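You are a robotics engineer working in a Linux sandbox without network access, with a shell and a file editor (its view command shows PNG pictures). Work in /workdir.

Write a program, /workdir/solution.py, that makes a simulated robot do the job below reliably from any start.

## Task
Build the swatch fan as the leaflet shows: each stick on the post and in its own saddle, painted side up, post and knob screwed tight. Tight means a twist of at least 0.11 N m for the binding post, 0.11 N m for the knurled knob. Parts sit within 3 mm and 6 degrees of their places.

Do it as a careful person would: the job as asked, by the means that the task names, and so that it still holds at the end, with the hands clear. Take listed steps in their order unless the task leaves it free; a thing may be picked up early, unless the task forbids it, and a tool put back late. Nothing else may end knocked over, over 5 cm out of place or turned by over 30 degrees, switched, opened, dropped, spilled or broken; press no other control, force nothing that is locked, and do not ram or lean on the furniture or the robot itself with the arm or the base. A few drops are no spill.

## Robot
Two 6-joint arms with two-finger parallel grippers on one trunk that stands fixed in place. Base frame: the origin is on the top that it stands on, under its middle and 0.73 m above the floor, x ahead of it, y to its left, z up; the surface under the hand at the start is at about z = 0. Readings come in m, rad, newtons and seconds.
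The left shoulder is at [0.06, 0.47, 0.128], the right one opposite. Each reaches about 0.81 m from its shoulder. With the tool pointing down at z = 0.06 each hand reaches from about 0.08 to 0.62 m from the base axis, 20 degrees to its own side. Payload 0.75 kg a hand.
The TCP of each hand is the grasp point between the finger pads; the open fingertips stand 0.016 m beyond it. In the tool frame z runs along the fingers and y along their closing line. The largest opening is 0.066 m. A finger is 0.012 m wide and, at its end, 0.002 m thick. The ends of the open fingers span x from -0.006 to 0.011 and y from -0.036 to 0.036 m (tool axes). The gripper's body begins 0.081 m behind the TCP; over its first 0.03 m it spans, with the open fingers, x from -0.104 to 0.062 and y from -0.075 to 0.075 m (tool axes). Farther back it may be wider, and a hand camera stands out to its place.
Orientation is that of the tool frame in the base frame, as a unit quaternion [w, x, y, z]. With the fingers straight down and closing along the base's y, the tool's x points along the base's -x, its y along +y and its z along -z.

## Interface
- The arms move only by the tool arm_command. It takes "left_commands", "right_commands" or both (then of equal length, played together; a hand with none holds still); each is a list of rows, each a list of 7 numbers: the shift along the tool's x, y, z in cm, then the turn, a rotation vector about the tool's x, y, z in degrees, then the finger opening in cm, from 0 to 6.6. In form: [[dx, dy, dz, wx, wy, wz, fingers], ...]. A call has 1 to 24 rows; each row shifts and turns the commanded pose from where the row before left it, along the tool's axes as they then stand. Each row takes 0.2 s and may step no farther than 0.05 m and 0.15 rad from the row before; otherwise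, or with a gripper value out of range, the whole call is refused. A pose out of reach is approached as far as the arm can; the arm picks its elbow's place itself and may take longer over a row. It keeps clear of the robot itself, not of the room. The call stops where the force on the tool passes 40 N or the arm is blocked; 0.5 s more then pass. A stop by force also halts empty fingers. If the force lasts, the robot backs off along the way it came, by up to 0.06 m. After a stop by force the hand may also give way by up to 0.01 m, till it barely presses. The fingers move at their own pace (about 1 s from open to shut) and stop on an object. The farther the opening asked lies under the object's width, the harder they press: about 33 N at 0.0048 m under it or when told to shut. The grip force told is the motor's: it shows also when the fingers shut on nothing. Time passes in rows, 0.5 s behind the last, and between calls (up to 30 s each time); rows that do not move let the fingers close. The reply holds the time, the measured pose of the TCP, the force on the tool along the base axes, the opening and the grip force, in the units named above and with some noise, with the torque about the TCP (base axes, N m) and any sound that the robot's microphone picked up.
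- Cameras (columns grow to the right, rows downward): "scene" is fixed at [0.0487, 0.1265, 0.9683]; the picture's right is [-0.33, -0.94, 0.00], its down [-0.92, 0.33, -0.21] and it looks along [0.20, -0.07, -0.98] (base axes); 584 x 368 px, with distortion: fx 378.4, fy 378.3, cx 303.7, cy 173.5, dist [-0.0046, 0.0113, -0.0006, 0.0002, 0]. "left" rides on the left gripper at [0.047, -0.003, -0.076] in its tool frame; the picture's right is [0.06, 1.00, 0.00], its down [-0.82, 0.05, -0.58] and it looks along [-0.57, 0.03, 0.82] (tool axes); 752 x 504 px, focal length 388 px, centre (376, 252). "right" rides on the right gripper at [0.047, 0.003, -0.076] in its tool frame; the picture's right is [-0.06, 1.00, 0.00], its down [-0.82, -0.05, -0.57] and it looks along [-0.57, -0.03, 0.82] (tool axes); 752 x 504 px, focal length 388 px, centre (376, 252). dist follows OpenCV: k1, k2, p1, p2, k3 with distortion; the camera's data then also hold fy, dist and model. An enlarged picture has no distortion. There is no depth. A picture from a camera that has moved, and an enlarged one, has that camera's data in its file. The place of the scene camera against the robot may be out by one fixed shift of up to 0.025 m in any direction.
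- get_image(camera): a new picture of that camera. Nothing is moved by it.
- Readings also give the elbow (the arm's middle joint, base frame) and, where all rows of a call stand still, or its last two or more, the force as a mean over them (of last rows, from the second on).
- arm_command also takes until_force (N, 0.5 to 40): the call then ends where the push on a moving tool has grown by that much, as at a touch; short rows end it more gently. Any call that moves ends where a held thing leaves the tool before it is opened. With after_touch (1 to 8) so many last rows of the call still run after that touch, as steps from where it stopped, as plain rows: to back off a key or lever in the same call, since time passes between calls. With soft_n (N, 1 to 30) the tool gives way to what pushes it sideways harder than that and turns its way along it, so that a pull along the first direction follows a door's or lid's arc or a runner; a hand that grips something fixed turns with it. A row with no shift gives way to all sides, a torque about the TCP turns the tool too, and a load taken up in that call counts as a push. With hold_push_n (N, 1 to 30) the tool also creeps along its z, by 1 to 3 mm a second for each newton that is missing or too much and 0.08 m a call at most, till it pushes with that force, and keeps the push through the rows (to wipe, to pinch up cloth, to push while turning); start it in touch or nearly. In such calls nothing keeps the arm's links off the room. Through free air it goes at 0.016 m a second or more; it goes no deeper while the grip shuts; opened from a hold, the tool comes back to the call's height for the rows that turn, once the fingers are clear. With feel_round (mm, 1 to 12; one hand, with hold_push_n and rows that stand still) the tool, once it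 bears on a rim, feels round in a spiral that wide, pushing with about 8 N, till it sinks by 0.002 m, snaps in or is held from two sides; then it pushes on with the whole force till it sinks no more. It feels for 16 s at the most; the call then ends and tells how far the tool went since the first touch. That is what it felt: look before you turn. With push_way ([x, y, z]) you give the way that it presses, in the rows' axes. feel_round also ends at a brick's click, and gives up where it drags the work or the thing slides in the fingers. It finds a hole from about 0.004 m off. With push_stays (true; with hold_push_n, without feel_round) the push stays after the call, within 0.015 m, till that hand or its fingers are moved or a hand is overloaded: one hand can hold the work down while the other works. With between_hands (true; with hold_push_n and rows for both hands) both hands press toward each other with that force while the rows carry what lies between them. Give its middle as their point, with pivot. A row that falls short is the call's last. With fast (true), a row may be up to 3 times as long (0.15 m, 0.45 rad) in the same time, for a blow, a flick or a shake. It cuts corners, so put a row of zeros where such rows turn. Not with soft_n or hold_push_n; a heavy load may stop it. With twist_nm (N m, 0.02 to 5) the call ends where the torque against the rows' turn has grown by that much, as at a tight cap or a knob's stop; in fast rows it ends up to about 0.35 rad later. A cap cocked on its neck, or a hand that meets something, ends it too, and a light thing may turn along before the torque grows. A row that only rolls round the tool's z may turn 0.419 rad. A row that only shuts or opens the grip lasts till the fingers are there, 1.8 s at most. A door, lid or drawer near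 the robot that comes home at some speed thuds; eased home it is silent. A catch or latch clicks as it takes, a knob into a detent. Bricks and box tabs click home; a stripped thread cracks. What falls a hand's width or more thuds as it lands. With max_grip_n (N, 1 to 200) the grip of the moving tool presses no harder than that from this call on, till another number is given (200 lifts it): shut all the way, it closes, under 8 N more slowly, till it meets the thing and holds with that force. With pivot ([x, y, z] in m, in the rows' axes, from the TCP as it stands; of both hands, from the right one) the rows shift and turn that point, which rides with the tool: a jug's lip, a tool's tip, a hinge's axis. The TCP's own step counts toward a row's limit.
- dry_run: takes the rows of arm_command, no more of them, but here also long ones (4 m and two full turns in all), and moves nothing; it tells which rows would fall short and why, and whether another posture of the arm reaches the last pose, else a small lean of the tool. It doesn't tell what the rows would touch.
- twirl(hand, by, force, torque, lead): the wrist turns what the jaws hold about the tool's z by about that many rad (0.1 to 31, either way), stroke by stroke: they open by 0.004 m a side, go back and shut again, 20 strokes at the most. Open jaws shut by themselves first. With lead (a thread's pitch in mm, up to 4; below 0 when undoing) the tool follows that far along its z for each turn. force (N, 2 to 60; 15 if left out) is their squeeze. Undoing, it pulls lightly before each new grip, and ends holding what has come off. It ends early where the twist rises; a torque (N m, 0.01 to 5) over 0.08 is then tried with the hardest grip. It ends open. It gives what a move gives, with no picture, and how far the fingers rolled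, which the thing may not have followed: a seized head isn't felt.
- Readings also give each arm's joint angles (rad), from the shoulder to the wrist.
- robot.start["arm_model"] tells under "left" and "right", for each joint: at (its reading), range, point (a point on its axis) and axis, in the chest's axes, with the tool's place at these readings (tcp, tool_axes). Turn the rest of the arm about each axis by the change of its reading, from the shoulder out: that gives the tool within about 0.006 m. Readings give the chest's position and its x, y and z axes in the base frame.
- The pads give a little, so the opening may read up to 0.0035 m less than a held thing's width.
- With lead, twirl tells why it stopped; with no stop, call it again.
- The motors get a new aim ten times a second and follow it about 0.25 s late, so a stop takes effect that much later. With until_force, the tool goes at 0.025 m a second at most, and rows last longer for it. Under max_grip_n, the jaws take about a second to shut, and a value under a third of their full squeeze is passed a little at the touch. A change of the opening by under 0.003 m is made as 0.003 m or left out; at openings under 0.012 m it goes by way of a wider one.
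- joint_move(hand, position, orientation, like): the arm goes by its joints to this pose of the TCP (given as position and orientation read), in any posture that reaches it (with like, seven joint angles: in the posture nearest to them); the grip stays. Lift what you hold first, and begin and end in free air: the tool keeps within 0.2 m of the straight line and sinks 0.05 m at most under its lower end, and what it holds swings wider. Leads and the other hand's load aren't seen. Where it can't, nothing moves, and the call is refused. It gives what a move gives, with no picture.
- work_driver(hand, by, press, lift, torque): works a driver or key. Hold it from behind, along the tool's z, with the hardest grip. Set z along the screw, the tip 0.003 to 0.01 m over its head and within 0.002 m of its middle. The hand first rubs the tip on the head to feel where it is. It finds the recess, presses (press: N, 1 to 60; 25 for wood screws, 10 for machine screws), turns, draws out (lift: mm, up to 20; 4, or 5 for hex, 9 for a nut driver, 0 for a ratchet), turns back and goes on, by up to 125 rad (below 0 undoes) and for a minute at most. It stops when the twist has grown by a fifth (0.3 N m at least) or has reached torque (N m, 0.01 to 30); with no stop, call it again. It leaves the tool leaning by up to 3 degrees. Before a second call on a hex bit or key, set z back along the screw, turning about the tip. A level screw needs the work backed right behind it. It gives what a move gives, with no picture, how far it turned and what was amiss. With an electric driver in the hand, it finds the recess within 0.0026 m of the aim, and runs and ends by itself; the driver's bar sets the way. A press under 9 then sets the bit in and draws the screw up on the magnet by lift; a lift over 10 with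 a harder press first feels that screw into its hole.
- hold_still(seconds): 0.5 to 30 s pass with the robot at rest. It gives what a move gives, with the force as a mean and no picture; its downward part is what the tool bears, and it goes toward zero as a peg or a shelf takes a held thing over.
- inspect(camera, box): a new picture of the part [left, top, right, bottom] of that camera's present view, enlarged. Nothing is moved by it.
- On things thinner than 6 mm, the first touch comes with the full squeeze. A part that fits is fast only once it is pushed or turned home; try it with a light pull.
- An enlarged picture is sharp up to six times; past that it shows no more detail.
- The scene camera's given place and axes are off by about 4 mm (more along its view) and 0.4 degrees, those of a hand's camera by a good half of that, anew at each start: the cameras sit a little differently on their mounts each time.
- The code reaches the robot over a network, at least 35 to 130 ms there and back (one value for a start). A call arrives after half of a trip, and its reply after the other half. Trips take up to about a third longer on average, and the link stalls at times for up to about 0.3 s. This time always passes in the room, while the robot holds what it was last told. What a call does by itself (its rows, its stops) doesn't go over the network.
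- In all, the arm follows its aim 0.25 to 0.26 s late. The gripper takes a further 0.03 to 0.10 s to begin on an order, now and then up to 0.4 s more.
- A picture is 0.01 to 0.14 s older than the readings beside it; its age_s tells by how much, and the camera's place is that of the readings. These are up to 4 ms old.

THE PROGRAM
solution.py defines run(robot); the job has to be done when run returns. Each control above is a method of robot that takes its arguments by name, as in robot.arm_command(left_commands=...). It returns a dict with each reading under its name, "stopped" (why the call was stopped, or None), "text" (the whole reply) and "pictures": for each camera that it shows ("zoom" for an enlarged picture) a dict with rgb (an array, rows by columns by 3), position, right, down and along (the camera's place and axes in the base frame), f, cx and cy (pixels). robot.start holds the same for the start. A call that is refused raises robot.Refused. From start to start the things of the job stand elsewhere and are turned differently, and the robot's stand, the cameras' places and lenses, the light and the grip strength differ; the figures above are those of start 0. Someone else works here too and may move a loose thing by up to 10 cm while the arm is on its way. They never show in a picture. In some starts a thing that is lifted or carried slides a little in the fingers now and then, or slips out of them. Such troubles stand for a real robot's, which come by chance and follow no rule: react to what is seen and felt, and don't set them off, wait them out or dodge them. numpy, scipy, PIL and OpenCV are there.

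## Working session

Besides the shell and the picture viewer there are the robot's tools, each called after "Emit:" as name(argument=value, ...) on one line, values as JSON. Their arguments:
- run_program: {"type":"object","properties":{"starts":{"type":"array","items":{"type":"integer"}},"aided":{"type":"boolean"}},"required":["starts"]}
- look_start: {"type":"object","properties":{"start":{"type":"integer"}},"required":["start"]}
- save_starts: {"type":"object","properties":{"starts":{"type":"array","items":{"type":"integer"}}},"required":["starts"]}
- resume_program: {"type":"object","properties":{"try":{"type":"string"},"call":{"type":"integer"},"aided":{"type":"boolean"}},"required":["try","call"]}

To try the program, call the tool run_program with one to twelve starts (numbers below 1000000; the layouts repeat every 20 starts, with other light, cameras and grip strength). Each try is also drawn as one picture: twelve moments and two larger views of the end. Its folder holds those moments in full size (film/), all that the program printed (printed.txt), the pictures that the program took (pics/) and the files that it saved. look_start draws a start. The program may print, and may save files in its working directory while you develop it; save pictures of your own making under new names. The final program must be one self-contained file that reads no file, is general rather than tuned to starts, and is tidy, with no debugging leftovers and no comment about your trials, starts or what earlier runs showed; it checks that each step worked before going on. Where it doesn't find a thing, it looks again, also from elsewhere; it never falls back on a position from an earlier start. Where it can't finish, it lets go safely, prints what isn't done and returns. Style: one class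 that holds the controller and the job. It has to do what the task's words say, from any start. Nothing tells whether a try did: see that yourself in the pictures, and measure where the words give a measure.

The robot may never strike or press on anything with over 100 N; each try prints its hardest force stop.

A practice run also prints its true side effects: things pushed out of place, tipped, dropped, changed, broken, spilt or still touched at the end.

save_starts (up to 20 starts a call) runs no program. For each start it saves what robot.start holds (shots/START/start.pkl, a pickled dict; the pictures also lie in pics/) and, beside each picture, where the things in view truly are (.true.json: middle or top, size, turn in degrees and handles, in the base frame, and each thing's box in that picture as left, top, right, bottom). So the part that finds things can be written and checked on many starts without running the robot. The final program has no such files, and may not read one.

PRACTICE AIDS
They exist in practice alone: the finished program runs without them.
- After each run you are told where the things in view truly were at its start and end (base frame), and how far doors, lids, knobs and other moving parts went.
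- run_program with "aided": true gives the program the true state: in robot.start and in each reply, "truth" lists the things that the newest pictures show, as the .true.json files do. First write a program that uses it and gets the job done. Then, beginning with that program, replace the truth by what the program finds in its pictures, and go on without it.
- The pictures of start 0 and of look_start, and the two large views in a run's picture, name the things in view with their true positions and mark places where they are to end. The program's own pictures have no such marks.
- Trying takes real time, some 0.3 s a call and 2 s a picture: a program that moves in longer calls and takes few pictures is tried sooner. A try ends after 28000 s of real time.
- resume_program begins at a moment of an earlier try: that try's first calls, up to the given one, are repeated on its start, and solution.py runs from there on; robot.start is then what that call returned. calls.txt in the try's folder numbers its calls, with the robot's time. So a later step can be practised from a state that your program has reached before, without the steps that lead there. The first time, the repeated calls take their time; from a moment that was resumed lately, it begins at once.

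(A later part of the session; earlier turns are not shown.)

Emit:
run_program(starts=[203,208,210,213,204,206,209,211,212,215,216,217], aided=true)

```text
start 203: the program ran to its end; ended at 1487 s after 766 calls; force stops 0; side effects: none; picture: runs/040_start203/film.png
truly, at the start (base frame, m): swatch stick middle [0.229, -0.113, 0.018], turned -93.0 degrees; swatch stick middle [0.268, 0.334, 0.018], turned 86.0 degrees; swatch stick middle [0.334, -0.12, 0.018], turned -93.0 degrees; swatch stick middle [0.164, 0.339, 0.018], turned 86.0 degrees; swatch stick middle [0.157, -0.109, 0.018], turned -95.0 degrees; swatch stick middle [0.302, 0.332, 0.018], turned 87.0 degrees; swatch stick middle [0.262, -0.115, 0.018], turned -95.0 degrees; swatch stick middle [0.198, 0.337, 0.018], turned 87.0 degrees; swatch stick middle [0.193, -0.111, 0.018], turned -94.0 degrees; swatch stick middle [0.336, 0.33, 0.018], turned 88.0 degrees; swatch stick middle [0.231, 0.335, 0.018], turned 88.0 degrees; swatch stick middle [0.298, -0.118, 0.018], turned -94.0 degrees; spacer collar middle [0.379, 0.101, 0.005], turned 142.0 degrees; binding post middle [0.507, 0.369, 0.008], turned 72.0 degrees; knurled knob middle [0.112, 0.196, 0.007], turned -7.0 degrees; fan stand middle [0.275, 0.115, 0.032], turned -90.0 degrees
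truly, at the end (base frame, m): swatch stick middle [0.259, 0.175, 0.027], turned 75.0 degrees; swatch stick middle [0.272, 0.17, 0.03], turned 62.0 degrees; swatch stick middle [0.334, -0.12, 0.018], turned -93.0 degrees; swatch stick middle [0.164, 0.339, 0.018], turned 86.0 degrees; swatch stick middle [0.157, -0.109, 0.018], turned -95.0 degrees; swatch stick middle [0.302, 0.332, 0.018], turned 87.0 degrees; swatch stick middle [0.262, -0.115, 0.018], turned -95.0 degrees; swatch stick middle [0.198, 0.337, 0.018], turned 87.0 degrees; swatch stick middle [0.193, -0.111, 0.018], turned -94.0 degrees; swatch stick middle [0.336, 0.33, 0.018], turned 88.0 degrees; swatch stick middle [0.231, 0.335, 0.018], turned 88.0 degrees; swatch stick middle [0.298, -0.118, 0.018], turned -94.0 degrees; binding post middle [0.244, 0.118, 0.046], turned -86.0 degrees; knurled knob middle [0.112, 0.196, 0.007], turned -7.0 degrees; open polish bottle middle [0.337, -0.347, 0.033], turned -88.0 degrees; open polish bottle middle [0.275, -0.305, 0.033], turned -84.0 degrees
built 3 ['red', 'orange', 'yellow', 'green', 'teal', 'blue', 'purple', 'pink', 'brown', 'grey', 'white', 'black'] ['[127] a part has slipped out of the fingers', '[182] a part has slipped out of the fingers', '[269] a part has slipped out of the fingers', '[507] the yellow is not where it was', '[558] the yellow is not where it was', '[608] the yellow is not where it was', '[658] the yellow is not where it was', '[710] the yellow is not where it was', '[758] the yellow is not where it was'] calls 766 cpu 216 MB 308

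start 208: the program ran to its end; ended at 1638 s after 1056 calls; force stops 0; side effects: none; picture: runs/040_start208/film.png
truly, at the start (base frame, m): swatch stick middle [0.192, -0.183, 0.018], turned -97.0 degrees; swatch stick middle [0.329, 0.203, 0.018], turned 84.0 degrees; swatch stick middle [0.296, -0.197, 0.018], turned -97.0 degrees; swatch stick middle [0.224, 0.212, 0.018], turned 84.0 degrees; swatch stick middle [0.121, -0.174, 0.018], turned -99.0 degrees; swatch stick middle [0.363, 0.201, 0.018], turned 85.0 degrees; swatch stick middle [0.225, -0.187, 0.018], turned -99.0 degrees; swatch stick middle [0.258, 0.209, 0.018], turned 85.0 degrees; swatch stick middle [0.156, -0.178, 0.018], turned -98.0 degrees; swatch stick middle [0.397, 0.198, 0.018], turned 86.0 degrees; swatch stick middle [0.292, 0.206, 0.018], turned 86.0 degrees; swatch stick middle [0.261, -0.192, 0.018], turned -98.0 degrees; spacer collar middle [0.468, 0.313, 0.005], turned -65.0 degrees; binding post middle [0.139, -0.023, 0.009], turned -134.0 degrees; knurled knob middle [0.356, -0.153, 0.007], turned -65.0 degrees; fan stand middle [0.275, 0.015, 0.032], turned -90.0 degrees
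truly, at the end (base frame, m): swatch stick middle [0.251, 0.07, 0.027], turned 81.0 degrees; swatch stick middle [0.265, 0.065, 0.03], turned 67.0 degrees; swatch stick middle [0.278, 0.058, 0.033], turned 53.0 degrees; swatch stick middle [0.288, 0.048, 0.036], turned 39.0 degrees; swatch stick middle [0.296, 0.035, 0.039], turned 25.0 degrees; swatch stick middle [0.3, 0.021, 0.042], turned 11.0 degrees; swatch stick middle [0.301, 0.007, 0.045], turned -2.0 degrees; swatch stick middle [0.299, -0.008, 0.048], turned -17.0 degrees; swatch stick middle [0.293, -0.02, 0.051], turned -32.0 degrees; swatch stick middle [0.283, -0.032, 0.055], turned -45.0 degrees; swatch stick middle [0.272, -0.04, 0.058], turned -59.0 degrees; swatch stick middle [0.259, -0.046, 0.061], turned -73.0 degrees; spacer collar middle [0.241, 0.01, 0.064], turned -120.0 degrees; binding post middle [0.241, 0.01, 0.046], turned 23.0 degrees; knurled knob middle [0.241, 0.01, 0.078], turned -45.0 degrees; open polish bottle middle [0.269, -0.4, 0.033], turned -78.0 degrees
built 15 [] ['[241] drop orange', '[413] drop teal', '[550] drop purple', '[846] drop collar'] calls 1056 cpu 149 MB 379

start 210: the program ran to its end; ended at 1770 s after 1151 calls; force stops 0; side effects: none; picture: runs/040_start210/film.png
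truly, at the start (base frame, m): swatch stick middle [0.268, -0.253, 0.018], turned -90.0 degrees; swatch stick middle [0.31, 0.215, 0.018], turned 80.0 degrees; swatch stick middle [0.373, -0.255, 0.018], turned -90.0 degrees; swatch stick middle [0.206, 0.232, 0.018], turned 80.0 degrees; swatch stick middle [0.196, -0.251, 0.018], turned -92.0 degrees; swatch stick middle [0.343, 0.209, 0.018], turned 81.0 degrees; swatch stick middle [0.301, -0.254, 0.018], turned -92.0 degrees; swatch stick middle [0.24, 0.226, 0.018], turned 81.0 degrees; swatch stick middle [0.232, -0.252, 0.018], turned -91.0 degrees; swatch stick middle [0.377, 0.204, 0.018], turned 82.0 degrees; swatch stick middle [0.273, 0.221, 0.018], turned 82.0 degrees; swatch stick middle [0.337, -0.254, 0.018], turned -91.0 degrees; spacer collar middle [0.227, 0.093, 0.005], turned 20.0 degrees; binding post middle [0.101, -0.003, 0.008], turned 125.0 degrees; knurled knob middle [0.31, 0.089, 0.007], turned 101.0 degrees; stick rest middle [0.291, 0.216, 0.008], turned -99.0 degrees
truly, at the end (base frame, m): swatch stick middle [0.26, 0.026, 0.027], turned 74.0 degrees; swatch stick middle [0.274, 0.02, 0.03], turned 60.0 degrees; swatch stick middle [0.286, 0.012, 0.033], turned 46.0 degrees; swatch stick middle [0.295, 0.0, 0.036], turned 31.0 degrees; swatch stick middle [0.301, -0.013, 0.039], turned 18.0 degrees; swatch stick middle [0.303, -0.028, 0.042], turned 4.0 degrees; swatch stick middle [0.303, -0.042, 0.045], turned -10.0 degrees; swatch stick middle [0.298, -0.056, 0.048], turned -24.0 degrees; swatch stick middle [0.291, -0.069, 0.051], turned -38.0 degrees; swatch stick middle [0.28, -0.079, 0.055], turned -52.0 degrees; swatch stick middle [0.267, -0.086, 0.058], turned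 -66.0 degrees; swatch stick middle [0.253, -0.09, 0.061], turned -80.0 degrees; spacer collar middle [0.243, -0.032, 0.064], turned 43.0 degrees; binding post middle [0.244, -0.032, 0.046], turned -69.0 degrees; knurled knob middle [0.244, -0.032, 0.078], turned -21.0 degrees; open polish bottle middle [0.269, -0.45, 0.033], turned -78.0 degrees
built 15 [] ['[98] drop post', '[293] the knob is not where it was', '[432] drop yellow', '[784] drop grey', '[885] drop white'] calls 1151 cpu 195 MB 361

start 213: the program ran to its end; ended at 1998 s after 1432 calls; force stops 0; side effects: none; picture: runs/040_start213/film.png
truly, at the start (base frame, m): swatch stick middle [0.29, -0.25, 0.018], turned -91.0 degrees; swatch stick middle [0.328, 0.182, 0.018], turned 89.0 degrees; swatch stick middle [0.395, -0.253, 0.018], turned -91.0 degrees; swatch stick middle [0.223, 0.182, 0.018], turned 89.0 degrees; swatch stick middle [0.218, -0.247, 0.018], turned -93.0 degrees; swatch stick middle [0.362, 0.182, 0.018], turned 90.0 degrees; swatch stick middle [0.323, -0.251, 0.018], turned -93.0 degrees; swatch stick middle [0.257, 0.182, 0.018], turned 90.0 degrees; swatch stick middle [0.254, -0.248, 0.018], turned -92.0 degrees; swatch stick middle [0.396, 0.182, 0.018], turned 91.0 degrees; swatch stick middle [0.291, 0.182, 0.018], turned 91.0 degrees; swatch stick middle [0.359, -0.252, 0.018], turned -92.0 degrees; spacer collar middle [0.513, -0.239, 0.005], turned 70.0 degrees; binding post middle [0.144, 0.107, 0.008], turned 71.0 degrees; knurled knob middle [0.125, -0.087, 0.007], turned 50.0 degrees; leaflet middle [0.54, 0.027, 0.133], turned -87.0 degrees
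truly, at the end (base frame, m): swatch stick middle [0.254, 0.026, 0.027], turned 74.0 degrees; swatch stick middle [0.268, 0.02, 0.03], turned 60.0 degrees; swatch stick middle [0.28, 0.012, 0.033], turned 47.0 degrees; swatch stick middle [0.29, 0.0, 0.036], turned 32.0 degrees; swatch stick middle [0.296, -0.012, 0.039], turned 19.0 degrees; swatch stick middle [0.299, -0.028, 0.042], turned 4.0 degrees; swatch stick middle [0.298, -0.041, 0.045], turned -10.0 degrees; swatch stick middle [0.293, -0.056, 0.048], turned -24.0 degrees; swatch stick middle [0.286, -0.068, 0.051], turned -38.0 degrees; swatch stick middle [0.276, -0.078, 0.055], turned -51.0 degrees; swatch stick middle [0.263, -0.086, 0.058], turned -65.0 degrees; swatch stick middle [0.25, -0.09, 0.061], turned -79.0 degrees; spacer collar middle [0.239, -0.032, 0.064], turned 88.0 degrees; binding post middle [0.239, -0.032, 0.046], turned 60.0 degrees; knurled knob middle [0.239, -0.032, 0.078], turned 21.0 degrees; open polish bottle middle [0.269, -0.45, 0.033], turned -78.0 degrees
built 15 [] ['[97] drop post', '[564] drop pink', '[661] drop brown', '[757] drop grey', '[1163] the black does not go on'] calls 1432 cpu 190 MB 380

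start 204: the program ran to its end; ended at 1678 s after 1152 calls; force stops 0; side effects: none; picture: runs/040_start204/film.png
truly, at the start (base frame, m): swatch stick middle [0.126, -0.192, 0.018], turned -102.0 degrees; swatch stick middle [0.206, 0.25, 0.018], turned 75.0 degrees; swatch stick middle [0.228, -0.216, 0.018], turned -102.0 degrees; swatch stick middle [0.104, 0.274, 0.018], turned 75.0 degrees; swatch stick middle [0.056, -0.176, 0.018], turned -104.0 degrees; swatch stick middle [0.239, 0.242, 0.018], turned 76.0 degrees; swatch stick middle [0.158, -0.2, 0.018], turned -104.0 degrees; swatch stick middle [0.137, 0.266, 0.018], turned 76.0 degrees; swatch stick middle [0.091, -0.184, 0.018], turned -103.0 degrees; swatch stick middle [0.272, 0.234, 0.018], turned 77.0 degrees; swatch stick middle [0.17, 0.258, 0.018], turned 77.0 degrees; swatch stick middle [0.193, -0.208, 0.018], turned -103.0 degrees; spacer collar middle [0.333, -0.222, 0.005], turned -15.0 degrees; binding post middle [0.442, 0.293, 0.008], turned 150.0 degrees; knurled knob middle [0.357, -0.046, 0.007], turned 59.0 degrees; leaflet middle [0.497, 0.004, 0.133], turned -92.0 degrees
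truly, at the end (base frame, m): swatch stick middle [0.206, 0.072, 0.027], turned 78.0 degrees; swatch stick middle [0.22, 0.068, 0.03], turned 64.0 degrees; swatch stick middle [0.232, 0.06, 0.033], turned 50.0 degrees; swatch stick middle [0.242, 0.048, 0.036], turned 36.0 degrees; swatch stick middle [0.25, 0.036, 0.039], turned 23.0 degrees; swatch stick middle [0.253, 0.021, 0.042], turned 8.0 degrees; swatch stick middle [0.253, 0.007, 0.045], turned -6.0 degrees; swatch stick middle [0.25, -0.007, 0.048], turned -20.0 degrees; swatch stick middle [0.243, -0.02, 0.051], turned -34.0 degrees; swatch stick middle [0.233, -0.031, 0.055], turned -48.0 degrees; swatch stick middle [0.221, -0.04, 0.058], turned -62.0 degrees; swatch stick middle [0.208, -0.044, 0.061], turned -76.0 degrees; spacer collar middle [0.193, 0.014, 0.064], turned -15.0 degrees; binding post middle [0.194, 0.013, 0.046], turned 22.0 degrees; knurled knob middle [0.194, 0.013, 0.078], turned 179.0 degrees; header sign middle [0.355, -0.395, 0.064], turned -90.0 degrees
built 15 [] ['[98] drop post', '[272] drop red', '[412] drop yellow', '[758] drop brown'] calls 1152 cpu 170 MB 348

start 206: the program ran to its end; ended at 2085 s after 1331 calls; force stops 1, the hardest at 40 N; side effects: none; picture: runs/040_start206/film.png
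truly, at the start (base frame, m): swatch stick middle [0.201, -0.225, 0.018], turned -80.0 degrees; swatch stick middle [0.211, 0.254, 0.018], turned 90.0 degrees; swatch stick middle [0.305, -0.207, 0.018], turned -80.0 degrees; swatch stick middle [0.106, 0.253, 0.018], turned 90.0 degrees; swatch stick middle [0.13, -0.237, 0.018], turned -82.0 degrees; swatch stick middle [0.245, 0.255, 0.018], turned 91.0 degrees; swatch stick middle [0.234, -0.219, 0.018], turned -82.0 degrees; swatch stick middle [0.14, 0.253, 0.018], turned 91.0 degrees; swatch stick middle [0.166, -0.231, 0.018], turned -81.0 degrees; swatch stick middle [0.279, 0.255, 0.018], turned 92.0 degrees; swatch stick middle [0.174, 0.254, 0.018], turned 92.0 degrees; swatch stick middle [0.269, -0.213, 0.018], turned -81.0 degrees; spacer collar middle [0.334, -0.004, 0.005], turned 18.0 degrees; binding post middle [0.354, 0.344, 0.009], turned -67.0 degrees; knurled knob middle [0.126, -0.11, 0.007], turned -10.0 degrees; leaflet middle [0.533, -0.076, 0.133], turned -85.0 degrees
truly, at the end (base frame, m): swatch stick middle [0.204, 0.072, 0.027], turned 78.0 degrees; swatch stick middle [0.217, 0.068, 0.03], turned 63.0 degrees; swatch stick middle [0.23, 0.059, 0.033], turned 50.0 degrees; swatch stick middle [0.24, 0.049, 0.036], turned 36.0 degrees; swatch stick middle [0.247, 0.036, 0.039], turned 22.0 degrees; swatch stick middle [0.25, 0.023, 0.042], turned 8.0 degrees; swatch stick middle [0.251, 0.008, 0.045], turned -7.0 degrees; swatch stick middle [0.247, -0.006, 0.048], turned -21.0 degrees; swatch stick middle [0.24, -0.02, 0.051], turned -34.0 degrees; swatch stick middle [0.231, -0.031, 0.055], turned -48.0 degrees; swatch stick middle [0.218, -0.039, 0.058], turned -62.0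 degrees; swatch stick middle [0.205, -0.044, 0.061], turned -77.0 degrees; spacer collar middle [0.191, 0.014, 0.064], turned -49.0 degrees; binding post middle [0.191, 0.014, 0.046], turned 79.0 degrees; knurled knob middle [0.191, 0.014, 0.078], turned 48.0 degrees; header sign middle [0.355, -0.395, 0.064], turned -90.0 degrees
built 15 [] ['[217] drop collar', '[262] the collar is not where it was', '[634] drop brown', '[798] drop white', '[897] drop black', '[970] row 1 (right hand): the force on the tool passed its l', '[1084] the black is not where it was'] calls 1331 cpu 209 MB 374

start 209: the program ran to its end; ended at 1864 s after 1128 calls; force stops 0; side effects: none; picture: runs/040_start209/film.png
truly, at the start (base frame, m): swatch stick middle [0.224, -0.194, 0.018], turned -70.0 degrees; swatch stick middle [0.229, 0.244, 0.018], turned 89.0 degrees; swatch stick middle [0.323, -0.159, 0.018], turned -70.0 degrees; swatch stick middle [0.124, 0.244, 0.018], turned 89.0 degrees; swatch stick middle [0.156, -0.217, 0.018], turned -72.0 degrees; swatch stick middle [0.263, 0.244, 0.018], turned 90.0 degrees; swatch stick middle [0.255, -0.183, 0.018], turned -72.0 degrees; swatch stick middle [0.158, 0.244, 0.018], turned 90.0 degrees; swatch stick middle [0.19, -0.205, 0.018], turned -71.0 degrees; swatch stick middle [0.297, 0.244, 0.018], turned 91.0 degrees; swatch stick middle [0.192, 0.244, 0.018], turned 91.0 degrees; swatch stick middle [0.289, -0.171, 0.018], turned -71.0 degrees; spacer collar middle [0.385, -0.049, 0.005], turned 153.0 degrees; binding post middle [0.342, 0.148, 0.008], turned 37.0 degrees; knurled knob middle [0.016, -0.102, 0.007], turned -158.0 degrees; leaflet middle [0.54, -0.1, 0.133], turned -91.0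 degrees
truly, at the end (base frame, m): swatch stick middle [0.206, 0.072, 0.027], turned 78.0 degrees; swatch stick middle [0.22, 0.067, 0.03], turned 65.0 degrees; swatch stick middle [0.232, 0.059, 0.033], turned 49.0 degrees; swatch stick middle [0.243, 0.048, 0.036], turned 36.0 degrees; swatch stick middle [0.25, 0.036, 0.039], turned 22.0 degrees; swatch stick middle [0.254, 0.021, 0.042], turned 8.0 degrees; swatch stick middle [0.254, 0.008, 0.045], turned -6.0 degrees; swatch stick middle [0.25, -0.008, 0.048], turned -20.0 degrees; swatch stick middle [0.243, -0.02, 0.051], turned -34.0 degrees; swatch stick middle [0.234, -0.031, 0.055], turned -48.0 degrees; swatch stick middle [0.222, -0.04, 0.058], turned -62.0 degrees; swatch stick middle [0.209, -0.045, 0.061], turned -76.0 degrees; spacer collar middle [0.195, 0.013, 0.064], turned 94.0 degrees; binding post middle [0.194, 0.013, 0.046], turned 25.0 degrees; knurled knob middle [-0.06, -0.079, 0.007], turned -157.0 degrees; header sign middle [0.355, -0.395, 0.064], turned -90.0 degrees
built 14 ['red', 'orange', 'yellow', 'green', 'teal', 'blue', 'purple', 'pink', 'brown', 'grey', 'white', 'black'] ['[399] drop blue', '[646] drop grey', '[758] drop white', '[916] the knob is not between the fingers', '[954] the knob is nowhere to be seen', '[996] the knob is nowhere to be seen', '[1036] the knob is nowhere to be seen', '[1078] the right arm fell short', '[1121] the right arm fell short'] calls 1128 cpu 211 MB 386

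start 211: the program ran to its end; ended at 1999 s after 1361 calls; force stops 0; side effects: none; picture: runs/040_start211/film.png
truly, at the start (base frame, m): swatch stick middle [0.252, -0.169, 0.018], turned -88.0 degrees; swatch stick middle [0.208, 0.269, 0.018], turned 86.0 degrees; swatch stick middle [0.357, -0.167, 0.018], turned -88.0 degrees; swatch stick middle [0.103, 0.275, 0.018], turned 86.0 degrees; swatch stick middle [0.18, -0.171, 0.018], turned -90.0 degrees; swatch stick middle [0.242, 0.267, 0.018], turned 87.0 degrees; swatch stick middle [0.285, -0.168, 0.018], turned -90.0 degrees; swatch stick middle [0.137, 0.273, 0.018], turned 87.0 degrees; swatch stick middle [0.216, -0.17, 0.018], turned -89.0 degrees; swatch stick middle [0.276, 0.265, 0.018], turned 88.0 degrees; swatch stick middle [0.171, 0.271, 0.018], turned 88.0 degrees; swatch stick middle [0.321, -0.167, 0.018], turned -89.0 degrees; spacer collar middle [0.116, 0.037, 0.005], turned -62.0 degrees; binding post middle [0.416, 0.177, 0.008], turned 139.0 degrees; knurled knob middle [0.329, 0.09, 0.007], turned -1.0 degrees; leaflet middle [0.535, 0.055, 0.133], turned -98.0 degrees
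truly, at the end (base frame, m): swatch stick middle [0.211, 0.081, 0.027], turned 72.0 degrees; swatch stick middle [0.224, 0.074, 0.03], turned 57.0 degrees; swatch stick middle [0.234, 0.064, 0.033], turned 44.0 degrees; swatch stick middle [0.243, 0.053, 0.036], turned 30.0 degrees; swatch stick middle [0.249, 0.04, 0.039], turned 15.0 degrees; swatch stick middle [0.251, 0.025, 0.042], turned 1.0 degrees; swatch stick middle [0.249, 0.01, 0.045], turned -12.0 degrees; swatch stick middle [0.245, -0.004, 0.048], turned -26.0 degrees; swatch stick middle [0.237, -0.016, 0.051], turned -40.0 degrees; swatch stick middle [0.226, -0.026, 0.055], turned -54.0 degrees; swatch stick middle [0.213, -0.032, 0.058], turned -69.0 degrees; swatch stick middle [0.2, -0.036, 0.061], turned -82.0 degrees; spacer collar middle [0.191, 0.024, 0.064], turned 34.0 degrees; binding post middle [0.191, 0.023, 0.046], turned 56.0 degrees; knurled knob middle [0.191, 0.023, 0.078], turned -116.0 degrees; header sign middle [0.355, -0.395, 0.064], turned -90.0 degrees
built 15 [] ['[98] drop post', '[277] drop red', '[438] drop yellow', '[499] a part has slipped out of the fingers', '[826] drop purple'] calls 1361 cpu 185 MB 346

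start 212: the program ran to its end; ended at 1877 s after 1274 calls; force stops 0; side effects: none; picture: runs/040_start212/film.png
truly, at the start (base frame, m): swatch stick middle [0.197, -0.243, 0.018], turned -85.0 degrees; swatch stick middle [0.215, 0.164, 0.018], turned 103.0 degrees; swatch stick middle [0.302, -0.235, 0.018], turned -85.0 degrees; swatch stick middle [0.113, 0.137, 0.018], turned 103.0 degrees; swatch stick middle [0.125, -0.248, 0.018], turned -87.0 degrees; swatch stick middle [0.248, 0.172, 0.018], turned 104.0 degrees; swatch stick middle [0.23, -0.24, 0.018], turned -87.0 degrees; swatch stick middle [0.146, 0.146, 0.018], turned 104.0 degrees; swatch stick middle [0.161, -0.245, 0.018], turned -86.0 degrees; swatch stick middle [0.28, 0.18, 0.018], turned 105.0 degrees; swatch stick middle [0.179, 0.154, 0.018], turned 105.0 degrees; swatch stick middle [0.266, -0.238, 0.018], turned -86.0 degrees; spacer collar middle [0.149, -0.069, 0.005], turned -164.0 degrees; binding post middle [0.169, 0.271, 0.009], turned -10.0 degrees; knurled knob middle [0.403, -0.011, 0.007], turned -80.0 degrees; fan stand middle [0.275, -0.035, 0.032], turned -90.0 degrees
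truly, at the end (base frame, m): swatch stick middle [0.249, 0.014, 0.027], turned 79.0 degrees; swatch stick middle [0.263, 0.009, 0.03], turned 66.0 degrees; swatch stick middle [0.275, 0.001, 0.033], turned 51.0 degrees; swatch stick middle [0.286, -0.008, 0.036], turned 37.0 degrees; swatch stick middle [0.293, -0.021, 0.039], turned 24.0 degrees; swatch stick middle [0.297, -0.035, 0.042], turned 10.0 degrees; swatch stick middle [0.298, -0.049, 0.045], turned -5.0 degrees; swatch stick middle [0.295, -0.063, 0.048], turned -18.0 degrees; swatch stick middle [0.288, -0.077, 0.051], turned -33.0 degrees; swatch stick middle [0.279, -0.088, 0.055], turned -47.0 degrees; swatch stick middle [0.267, -0.097, 0.058], turned -60.0 degrees; swatch stick middle [0.254, -0.102, 0.061], turned -74.0 degrees; spacer collar middle [0.237, -0.045, 0.064], turned -84.0 degrees; binding post middle [0.238, -0.045, 0.046], turned 61.0 degrees; knurled knob middle [0.238, -0.045, 0.078], turned 19.0 degrees; open polish bottle middle [0.269, -0.45, 0.033], turned -78.0 degrees
built 15 [] ['[96] drop post', '[330] drop orange', '[504] drop yellow', '[737] drop blue', '[1071] the collar is not where it was'] calls 1274 cpu 185 MB 384

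start 215: the program ran to its end; ended at 2764 s after 1696 calls; force stops 0; side effects: none; picture: runs/040_start215/film.png
truly, at the start (base frame, m): swatch stick middle [0.201, -0.224, 0.018], turned -75.0 degrees; swatch stick middle [0.15, 0.26, 0.018], turned 109.0 degrees; swatch stick middle [0.302, -0.198, 0.018], turned -75.0 degrees; swatch stick middle [0.051, 0.225, 0.018], turned 109.0 degrees; swatch stick middle [0.131, -0.242, 0.018], turned -77.0 degrees; swatch stick middle [0.182, 0.272, 0.018], turned 110.0 degrees; swatch stick middle [0.232, -0.216, 0.018], turned -77.0 degrees; swatch stick middle [0.083, 0.236, 0.018], turned 110.0 degrees; swatch stick middle [0.166, -0.233, 0.018], turned -76.0 degrees; swatch stick middle [0.214, 0.283, 0.018], turned 111.0 degrees; swatch stick middle [0.115, 0.248, 0.018], turned 111.0 degrees; swatch stick middle [0.267, -0.207, 0.018], turned -76.0 degrees; spacer collar middle [0.37, 0.01, 0.005], turned -99.0 degrees; binding post middle [0.105, -0.016, 0.008], turned 63.0 degrees; knurled knob middle [0.333, -0.038, 0.007], turned 34.0 degrees; leaflet middle [0.496, 0.02, 0.133], turned -90.0 degrees
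truly, at the end (base frame, m): swatch stick middle [0.203, 0.07, 0.027], turned 79.0 degrees; swatch stick middle [0.216, 0.066, 0.03], turned 65.0 degrees; swatch stick middle [0.229, 0.059, 0.033], turned 51.0 degrees; swatch stick middle [0.239, 0.048, 0.036], turned 38.0 degrees; swatch stick middle [0.246, 0.035, 0.039], turned 23.0 degrees; swatch stick middle [0.25, 0.021, 0.042], turned 9.0 degrees; swatch stick middle [0.251, 0.006, 0.045], turned -5.0 degrees; swatch stick middle [0.248, -0.008, 0.048], turned -18.0 degrees; swatch stick middle [0.242, -0.02, 0.051], turned -32.0 degrees; swatch stick middle [0.233, -0.032, 0.055], turned -46.0 degrees; swatch stick middle [0.221, -0.041, 0.058], turned -60.0 degrees; swatch stick middle [0.207, -0.046, 0.061], turned -74.0 degrees; spacer collar middle [0.191, 0.012, 0.064], turned -154.0 degrees; binding post middle [0.191, 0.012, 0.046], turned -167.0 degrees; knurled knob middle [0.191, 0.012, 0.078], turned -145.0 degrees; header sign middle [0.355, -0.395, 0.064], turned -90.0 degrees
built 15 [] ['[100] drop post', '[188] a part has slipped out of the fingers', '[559] drop blue', '[670] the blue is not where it was', '[775] drop purple', '[975] drop grey', '[1040] the grey is not between the fingers', '[1105] the grey is not between the fingers', '[1169] the grey is not between the fingers', '[1241] a part has slipped out of the fingers'] calls 1696 cpu 337 MB 377

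start 216: the program ran to its end; ended at 1767 s after 1122 calls; force stops 0; side effects: none; picture: runs/040_start216/film.png
truly, at the start (base frame, m): swatch stick middle [0.179, -0.152, 0.018], turned -67.0 degrees; swatch stick middle [0.302, 0.322, 0.018], turned 79.0 degrees; swatch stick middle [0.276, -0.112, 0.018], turned -67.0 degrees; swatch stick middle [0.199, 0.34, 0.018], turned 79.0 degrees; swatch stick middle [0.112, -0.178, 0.018], turned -69.0 degrees; swatch stick middle [0.336, 0.316, 0.018], turned 80.0 degrees; swatch stick middle [0.209, -0.139, 0.018], turned -69.0 degrees; swatch stick middle [0.232, 0.334, 0.018], turned 80.0 degrees; swatch stick middle [0.145, -0.165, 0.018], turned -68.0 degrees; swatch stick middle [0.369, 0.31, 0.018], turned 81.0 degrees; swatch stick middle [0.266, 0.328, 0.018], turned 81.0 degrees; swatch stick middle [0.243, -0.126, 0.018], turned -68.0 degrees; spacer collar middle [0.158, 0.149, 0.005], turned 158.0 degrees; binding post middle [0.415, 0.081, 0.008], turned 14.0 degrees; knurled knob middle [0.403, 0.171, 0.007], turned 125.0 degrees; header sign middle [0.405, -0.345, 0.064], turned -90.0 degrees
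truly, at the end (base frame, m): swatch stick middle [0.258, 0.126, 0.027], turned 75.0 degrees; swatch stick middle [0.272, 0.12, 0.03], turned 61.0 degrees; swatch stick middle [0.284, 0.111, 0.033], turned 47.0 degrees; swatch stick middle [0.293, 0.1, 0.036], turned 33.0 degrees; swatch stick middle [0.3, 0.087, 0.039], turned 18.0 degrees; swatch stick middle [0.303, 0.074, 0.042], turned 5.0 degrees; swatch stick middle [0.303, 0.059, 0.045], turned -9.0 degrees; swatch stick middle [0.299, 0.045, 0.048], turned -23.0 degrees; swatch stick middle [0.291, 0.032, 0.051], turned -37.0 degrees; swatch stick middle [0.281, 0.022, 0.055], turned -51.0 degrees; swatch stick middle [0.268, 0.014, 0.058], turned -65.0 degrees; swatch stick middle [0.254, 0.009, 0.061], turned -79.0 degrees; spacer collar middle [0.161, 0.133, 0.01], turned -143.0 degrees; binding post middle [0.243, 0.068, 0.046], turned -99.0 degrees; knurled knob middle [0.403, 0.171, 0.007], turned 125.0 degrees; open polish bottle middle [0.269, -0.35, 0.033], turned -78.0 degrees
built 13 ['red', 'orange', 'yellow', 'green', 'teal', 'blue', 'purple', 'pink', 'brown', 'grey', 'white', 'black'] ['[411] drop teal', '[597] drop pink', '[816] drop black', '[917] drop collar', '[956] the collar is nowhere to be seen', '[996] the collar is nowhere to be seen', '[1036] the collar is nowhere to be seen', '[1074] the collar is nowhere to be seen', '[1114] the collar is nowhere to be seen'] calls 1122 cpu 212 MB 380

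start 217: the program ran to its end; ended at 1795 s after 1167 calls; force stops 0; side effects: none; picture: runs/040_start217/film.png
truly, at the start (base frame, m): swatch stick middle [0.251, -0.19, 0.018], turned -88.0 degrees; swatch stick middle [0.25, 0.204, 0.018], turned 79.0 degrees; swatch stick middle [0.356, -0.188, 0.018], turned -88.0 degrees; swatch stick middle [0.146, 0.222, 0.018], turned 79.0 degrees; swatch stick middle [0.179, -0.192, 0.018], turned -90.0 degrees; swatch stick middle [0.283, 0.198, 0.018], turned 80.0 degrees; swatch stick middle [0.284, -0.19, 0.018], turned -90.0 degrees; swatch stick middle [0.18, 0.216, 0.018], turned 80.0 degrees; swatch stick middle [0.215, -0.191, 0.018], turned -89.0 degrees; swatch stick middle [0.316, 0.192, 0.018], turned 81.0 degrees; swatch stick middle [0.213, 0.21, 0.018], turned 81.0 degrees; swatch stick middle [0.32, -0.189, 0.018], turned -89.0 degrees; spacer collar middle [0.117, 0.048, 0.005], turned 149.0 degrees; binding post middle [0.348, 0.084, 0.009], turned 62.0 degrees; knurled knob middle [0.072, -0.081, 0.007], turned -42.0 degrees; stick rest middle [0.267, -0.188, 0.008], turned -89.0 degrees
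truly, at the end (base frame, m): swatch stick middle [0.213, 0.081, 0.027], turned 69.0 degrees; swatch stick middle [0.226, 0.075, 0.03], turned 54.0 degrees; swatch stick middle [0.236, 0.065, 0.033], turned 40.0 degrees; swatch stick middle [0.244, 0.052, 0.036], turned 27.0 degrees; swatch stick middle [0.249, 0.039, 0.039], turned 12.0 degrees; swatch stick middle [0.25, 0.024, 0.042], turned -2.0 degrees; swatch stick middle [0.249, 0.01, 0.045], turned -16.0 degrees; swatch stick middle [0.243, -0.003, 0.048], turned -30.0 degrees; swatch stick middle [0.234, -0.015, 0.051], turned -44.0 degrees; swatch stick middle [0.223, -0.025, 0.055], turned -58.0 degrees; swatch stick middle [0.21, -0.03, 0.058], turned -71.0 degrees; swatch stick middle [0.195, -0.034, 0.061], turned -86.0 degrees; spacer collar middle [0.191, 0.026, 0.064], turned -162.0 degrees; binding post middle [0.191, 0.026, 0.046], turned 44.0 degrees; knurled knob middle [0.191, 0.026, 0.078], turned -122.0 degrees; header sign middle [0.355, -0.395, 0.064], turned -90.0 degrees
built 15 [] ['[469] drop blue', '[598] drop purple', '[857] drop black', '[989] drop knob'] calls 1167 cpu 167 MB 390
```

```bash
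cd /workdir/dev; ls; wc -l p*.py harness.py; cat mk.sh o.sh; cat p1_geom.py
```

```text
cand.pkl
cl.py
core.py
db.pkl
dl.py
e1.py
e10.py
e11.py
e12.py
e13.py
e14.py
e15.py
e2.py
e3.py
e4.py
e5.py
e6.py
e7.py
e8.py
e9.py
face.pkl
full.py
harness.py
ins.pkl
mk.sh
o.sh
p1_geom.py
p1b_shapes.py
p2_vis.py
p2b_find.py
p3_arm.py
p4_job.py
p5_build.py
p5_old.py
p5_v2.py
p5_v3.py
p5_v4.py
poses.pkl
posts.pkl
scan.pkl
sf.py
sh.py
sight.pkl
st.py
sticks.pkl
t1.py
t10.py
t11.py
t12.py
t13.py
t14.py
t15.py
t16.py
t17.py
t18.py
t19.py
t2.py
t20.py
t21.py
t22.py
t23.py
t24.py
t25.py
t26.py
t27.py
t28.py
t29.py
t3.py
t30.py
t31.py
t32.py
t33.py
t34.py
t35.py
t36.py
t37.py
t37b.py
t38.py
t39.py
t4.py
t40.py
t41.py
t42.py
t43.py
t44.py
t45.py
t46.py
t47.py
t5.py
t6.py
t7.py
t8.py
t9.py
tr.py
tx.py
   139 p1_geom.py
   121 p1b_shapes.py
   265 p2_vis.py
   131 p2b_find.py
   105 p3_arm.py
   308 p4_job.py
   576 p5_build.py
   395 p5_old.py
   459 p5_v2.py
   517 p5_v3.py
   572 p5_v4.py
    67 harness.py
  3655 total
#!/bin/bash
cd /workdir/dev; cat p1_geom.py p1b_shapes.py p2_vis.py p2b_find.py p3_arm.py p4_job.py p5_build.py harness.py > core.py
(cat core.py; if [ -n "$2" ]; then python st.py $2 $3; else echo "STATE = None"; fi; cat $1) > ../solution.py; python -c "compile(open('/workdir/solution.py').read(),'s','exec')"
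#!/bin/bash
# o.sh run from to : condensed log
awk -v a=$2 -v b=$3 '{n=$1; gsub(/[\[\]]/,"",n); if (n+0>=a && n+0<=b) print}' /workdir/runs/$1/out.txt | grep -v -e colour | sed 's/np.float64//g; s/stopped in row/row/; s/the force on the tool changed by as much as[ a-z]*/force/; s/   */ /g' | cut -c1-${4:-200}
from contextlib import suppress
from itertools import product
from types import SimpleNamespace

import cv2
import numpy as np
from scipy.optimize import least_squares, linear_sum_assignment
from scipy.spatial import ConvexHull, cKDTree
from scipy.spatial.transform import Rotation

MM = 1e-3
DEG = np.pi / 180
OPEN = 66 * MM
JAW_ROOM = 14 * MM              # the fingers open this much wider than a part
STRAIGHTEST_ELBOW = 33 * DEG
STRAIGHTEST_WRIST = 12 * DEG
CLEAR_HEIGHT = 0.125            # the tool crosses the table no lower than this
HOVER = 50 * MM                 # a part is looked at from this far above its grip
GOOD_PLAN = 20                  # a plan of less merit is weighed against moving the part first
STROKE_END = 2.6                # the wrist's angle at either end of a screwing stroke
LEAD = 1.1 * MM                 # the threads' advance in one turn
TIGHT = 0.18                    # the twist in N m at which screwing ends,
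JUST_TIGHT = 0.135              # and the one that will do if the fingers slip before that
LIGHT_GRIP = 4                  # with this grip in N a stick can swing between the fingers
ATTEMPTS = 6                    # a step is given up after so many setbacks

Setback = RuntimeError          # a step did not work; the robot has to let go, look round and try again


# ------------------------------------------------------------------ poses (4 x 4 matrices)

def pose(place=(0, 0, 0), turn=(0, 0, 0)):
    """The pose with this place and this rotation vector."""
    T = np.eye(4)
    T[:3, :3] = cv2.Rodrigues(np.array(turn, float))[0]
    T[:3, 3] = place
    return T


def at(x=0.0, y=0.0, z=0.0, yaw=0.0):
    return pose((x, y, z), (0, 0, yaw))


def pitched(angle):
    return pose(turn=(0, angle, 0))


def from_axes(place, axes):
    T = pose(place)
    T[:3, :3] = Rotation.from_matrix(np.array(axes, float).T).as_matrix()
    return T


def inverse(T):
    out = np.eye(4)
    out[:3, :3] = T[:3, :3].T
    out[:3, 3] = -T[:3, 3] @ T[:3, :3]
    return out


def apply(T, points):
    return np.asarray(points) @ T[:3, :3].T + T[:3, 3]


def nudged(T, step):
    """T shifted and turned along its own axes."""
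    return T @ pose(step[:3], step[3:])


def local_step(A, B):
    """The shift and turn along A's axes that lead from A to B."""
    D = inverse(A) @ B
    sine = np.array([D[2, 1] - D[1, 2], D[0, 2] - D[2, 0], D[1, 0] - D[0, 1]]) / 2
    angle = np.arctan2(norm(sine), (np.trace(D) - 2) / 2)
    return np.r_[D[:3, 3], sine * angle / max(norm(sine), 1e-12)]


def base_step(A, B):
    """The shift and turn along the base's axes that lead from A to B."""
    return (local_step(A, B).reshape(2, 3) @ A[:3, :3].T).ravel()


def yaw_of(T):
    return np.arctan2(T[1, 0], T[0, 0])


def wrapped(angle):
    return (angle + np.pi) % (2 * np.pi) - np.pi


def norm(v):
    return np.linalg.norm(v, axis=-1)


def cross(a, b):
    return a[..., [1, 2, 0]] * b[..., [2, 0, 1]] - a[..., [2, 0, 1]] * b[..., [1, 2, 0]]


FINGERS_DOWN = pitched(np.pi)


def hand_pose(place, yaw, lean=0.0):
    """Fingers down, the camera looking towards yaw; with lean the fingers point that way too."""
    return at(*place, yaw) @ pitched(-lean) @ FINGERS_DOWN


# ------------------------------------------------------------------ shapes (lists of convex solids)

def solid(corners):
    """The convex hull of these corners (mm), with its faces and the two faces at each edge."""
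    corners = np.array(corners, float) * MM
    hull = ConvexHull(corners)
    planes = hull.equations
    edges = np.array([[*np.delete(triangle, k), face, other]
                      for face, (triangle, others) in enumerate(zip(hull.simplices, hull.neighbors))
                      for k, other in enumerate(others)
                      if other > face and planes[face, :3] @ planes[other, :3] < 0.9999])
    sides = planes[edges[:, 2:]]
    distinct = np.unique(np.round(planes, 5) + 0.0, axis=0, return_index=True)[1]
    return SimpleNamespace(ends=corners[edges[:, :2]], sides=sides, planes=planes[distinct],
                           sharp=(sides[:, 0, :3] * sides[:, 1, :3]).sum(1) < 0.9, frame=np.eye(4))


def placed(shape, T):
    return [SimpleNamespace(**{**vars(part), "frame": T @ part.frame}) for part in shape]


def prism(outline, low, high):
    return solid([(x, y, z) for z in (low, high) for x, y in outline])


def circle(radius, count=24):
    angles = np.arange(count) * 2 * np.pi / count
    return radius * np.c_[np.cos(angles), np.sin(angles)]


def turned(*profile):
    """A round solid from its (radius, height) pairs."""
    return solid([(x, y, z) for radius, z in profile for x, y in circle(radius)])
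```

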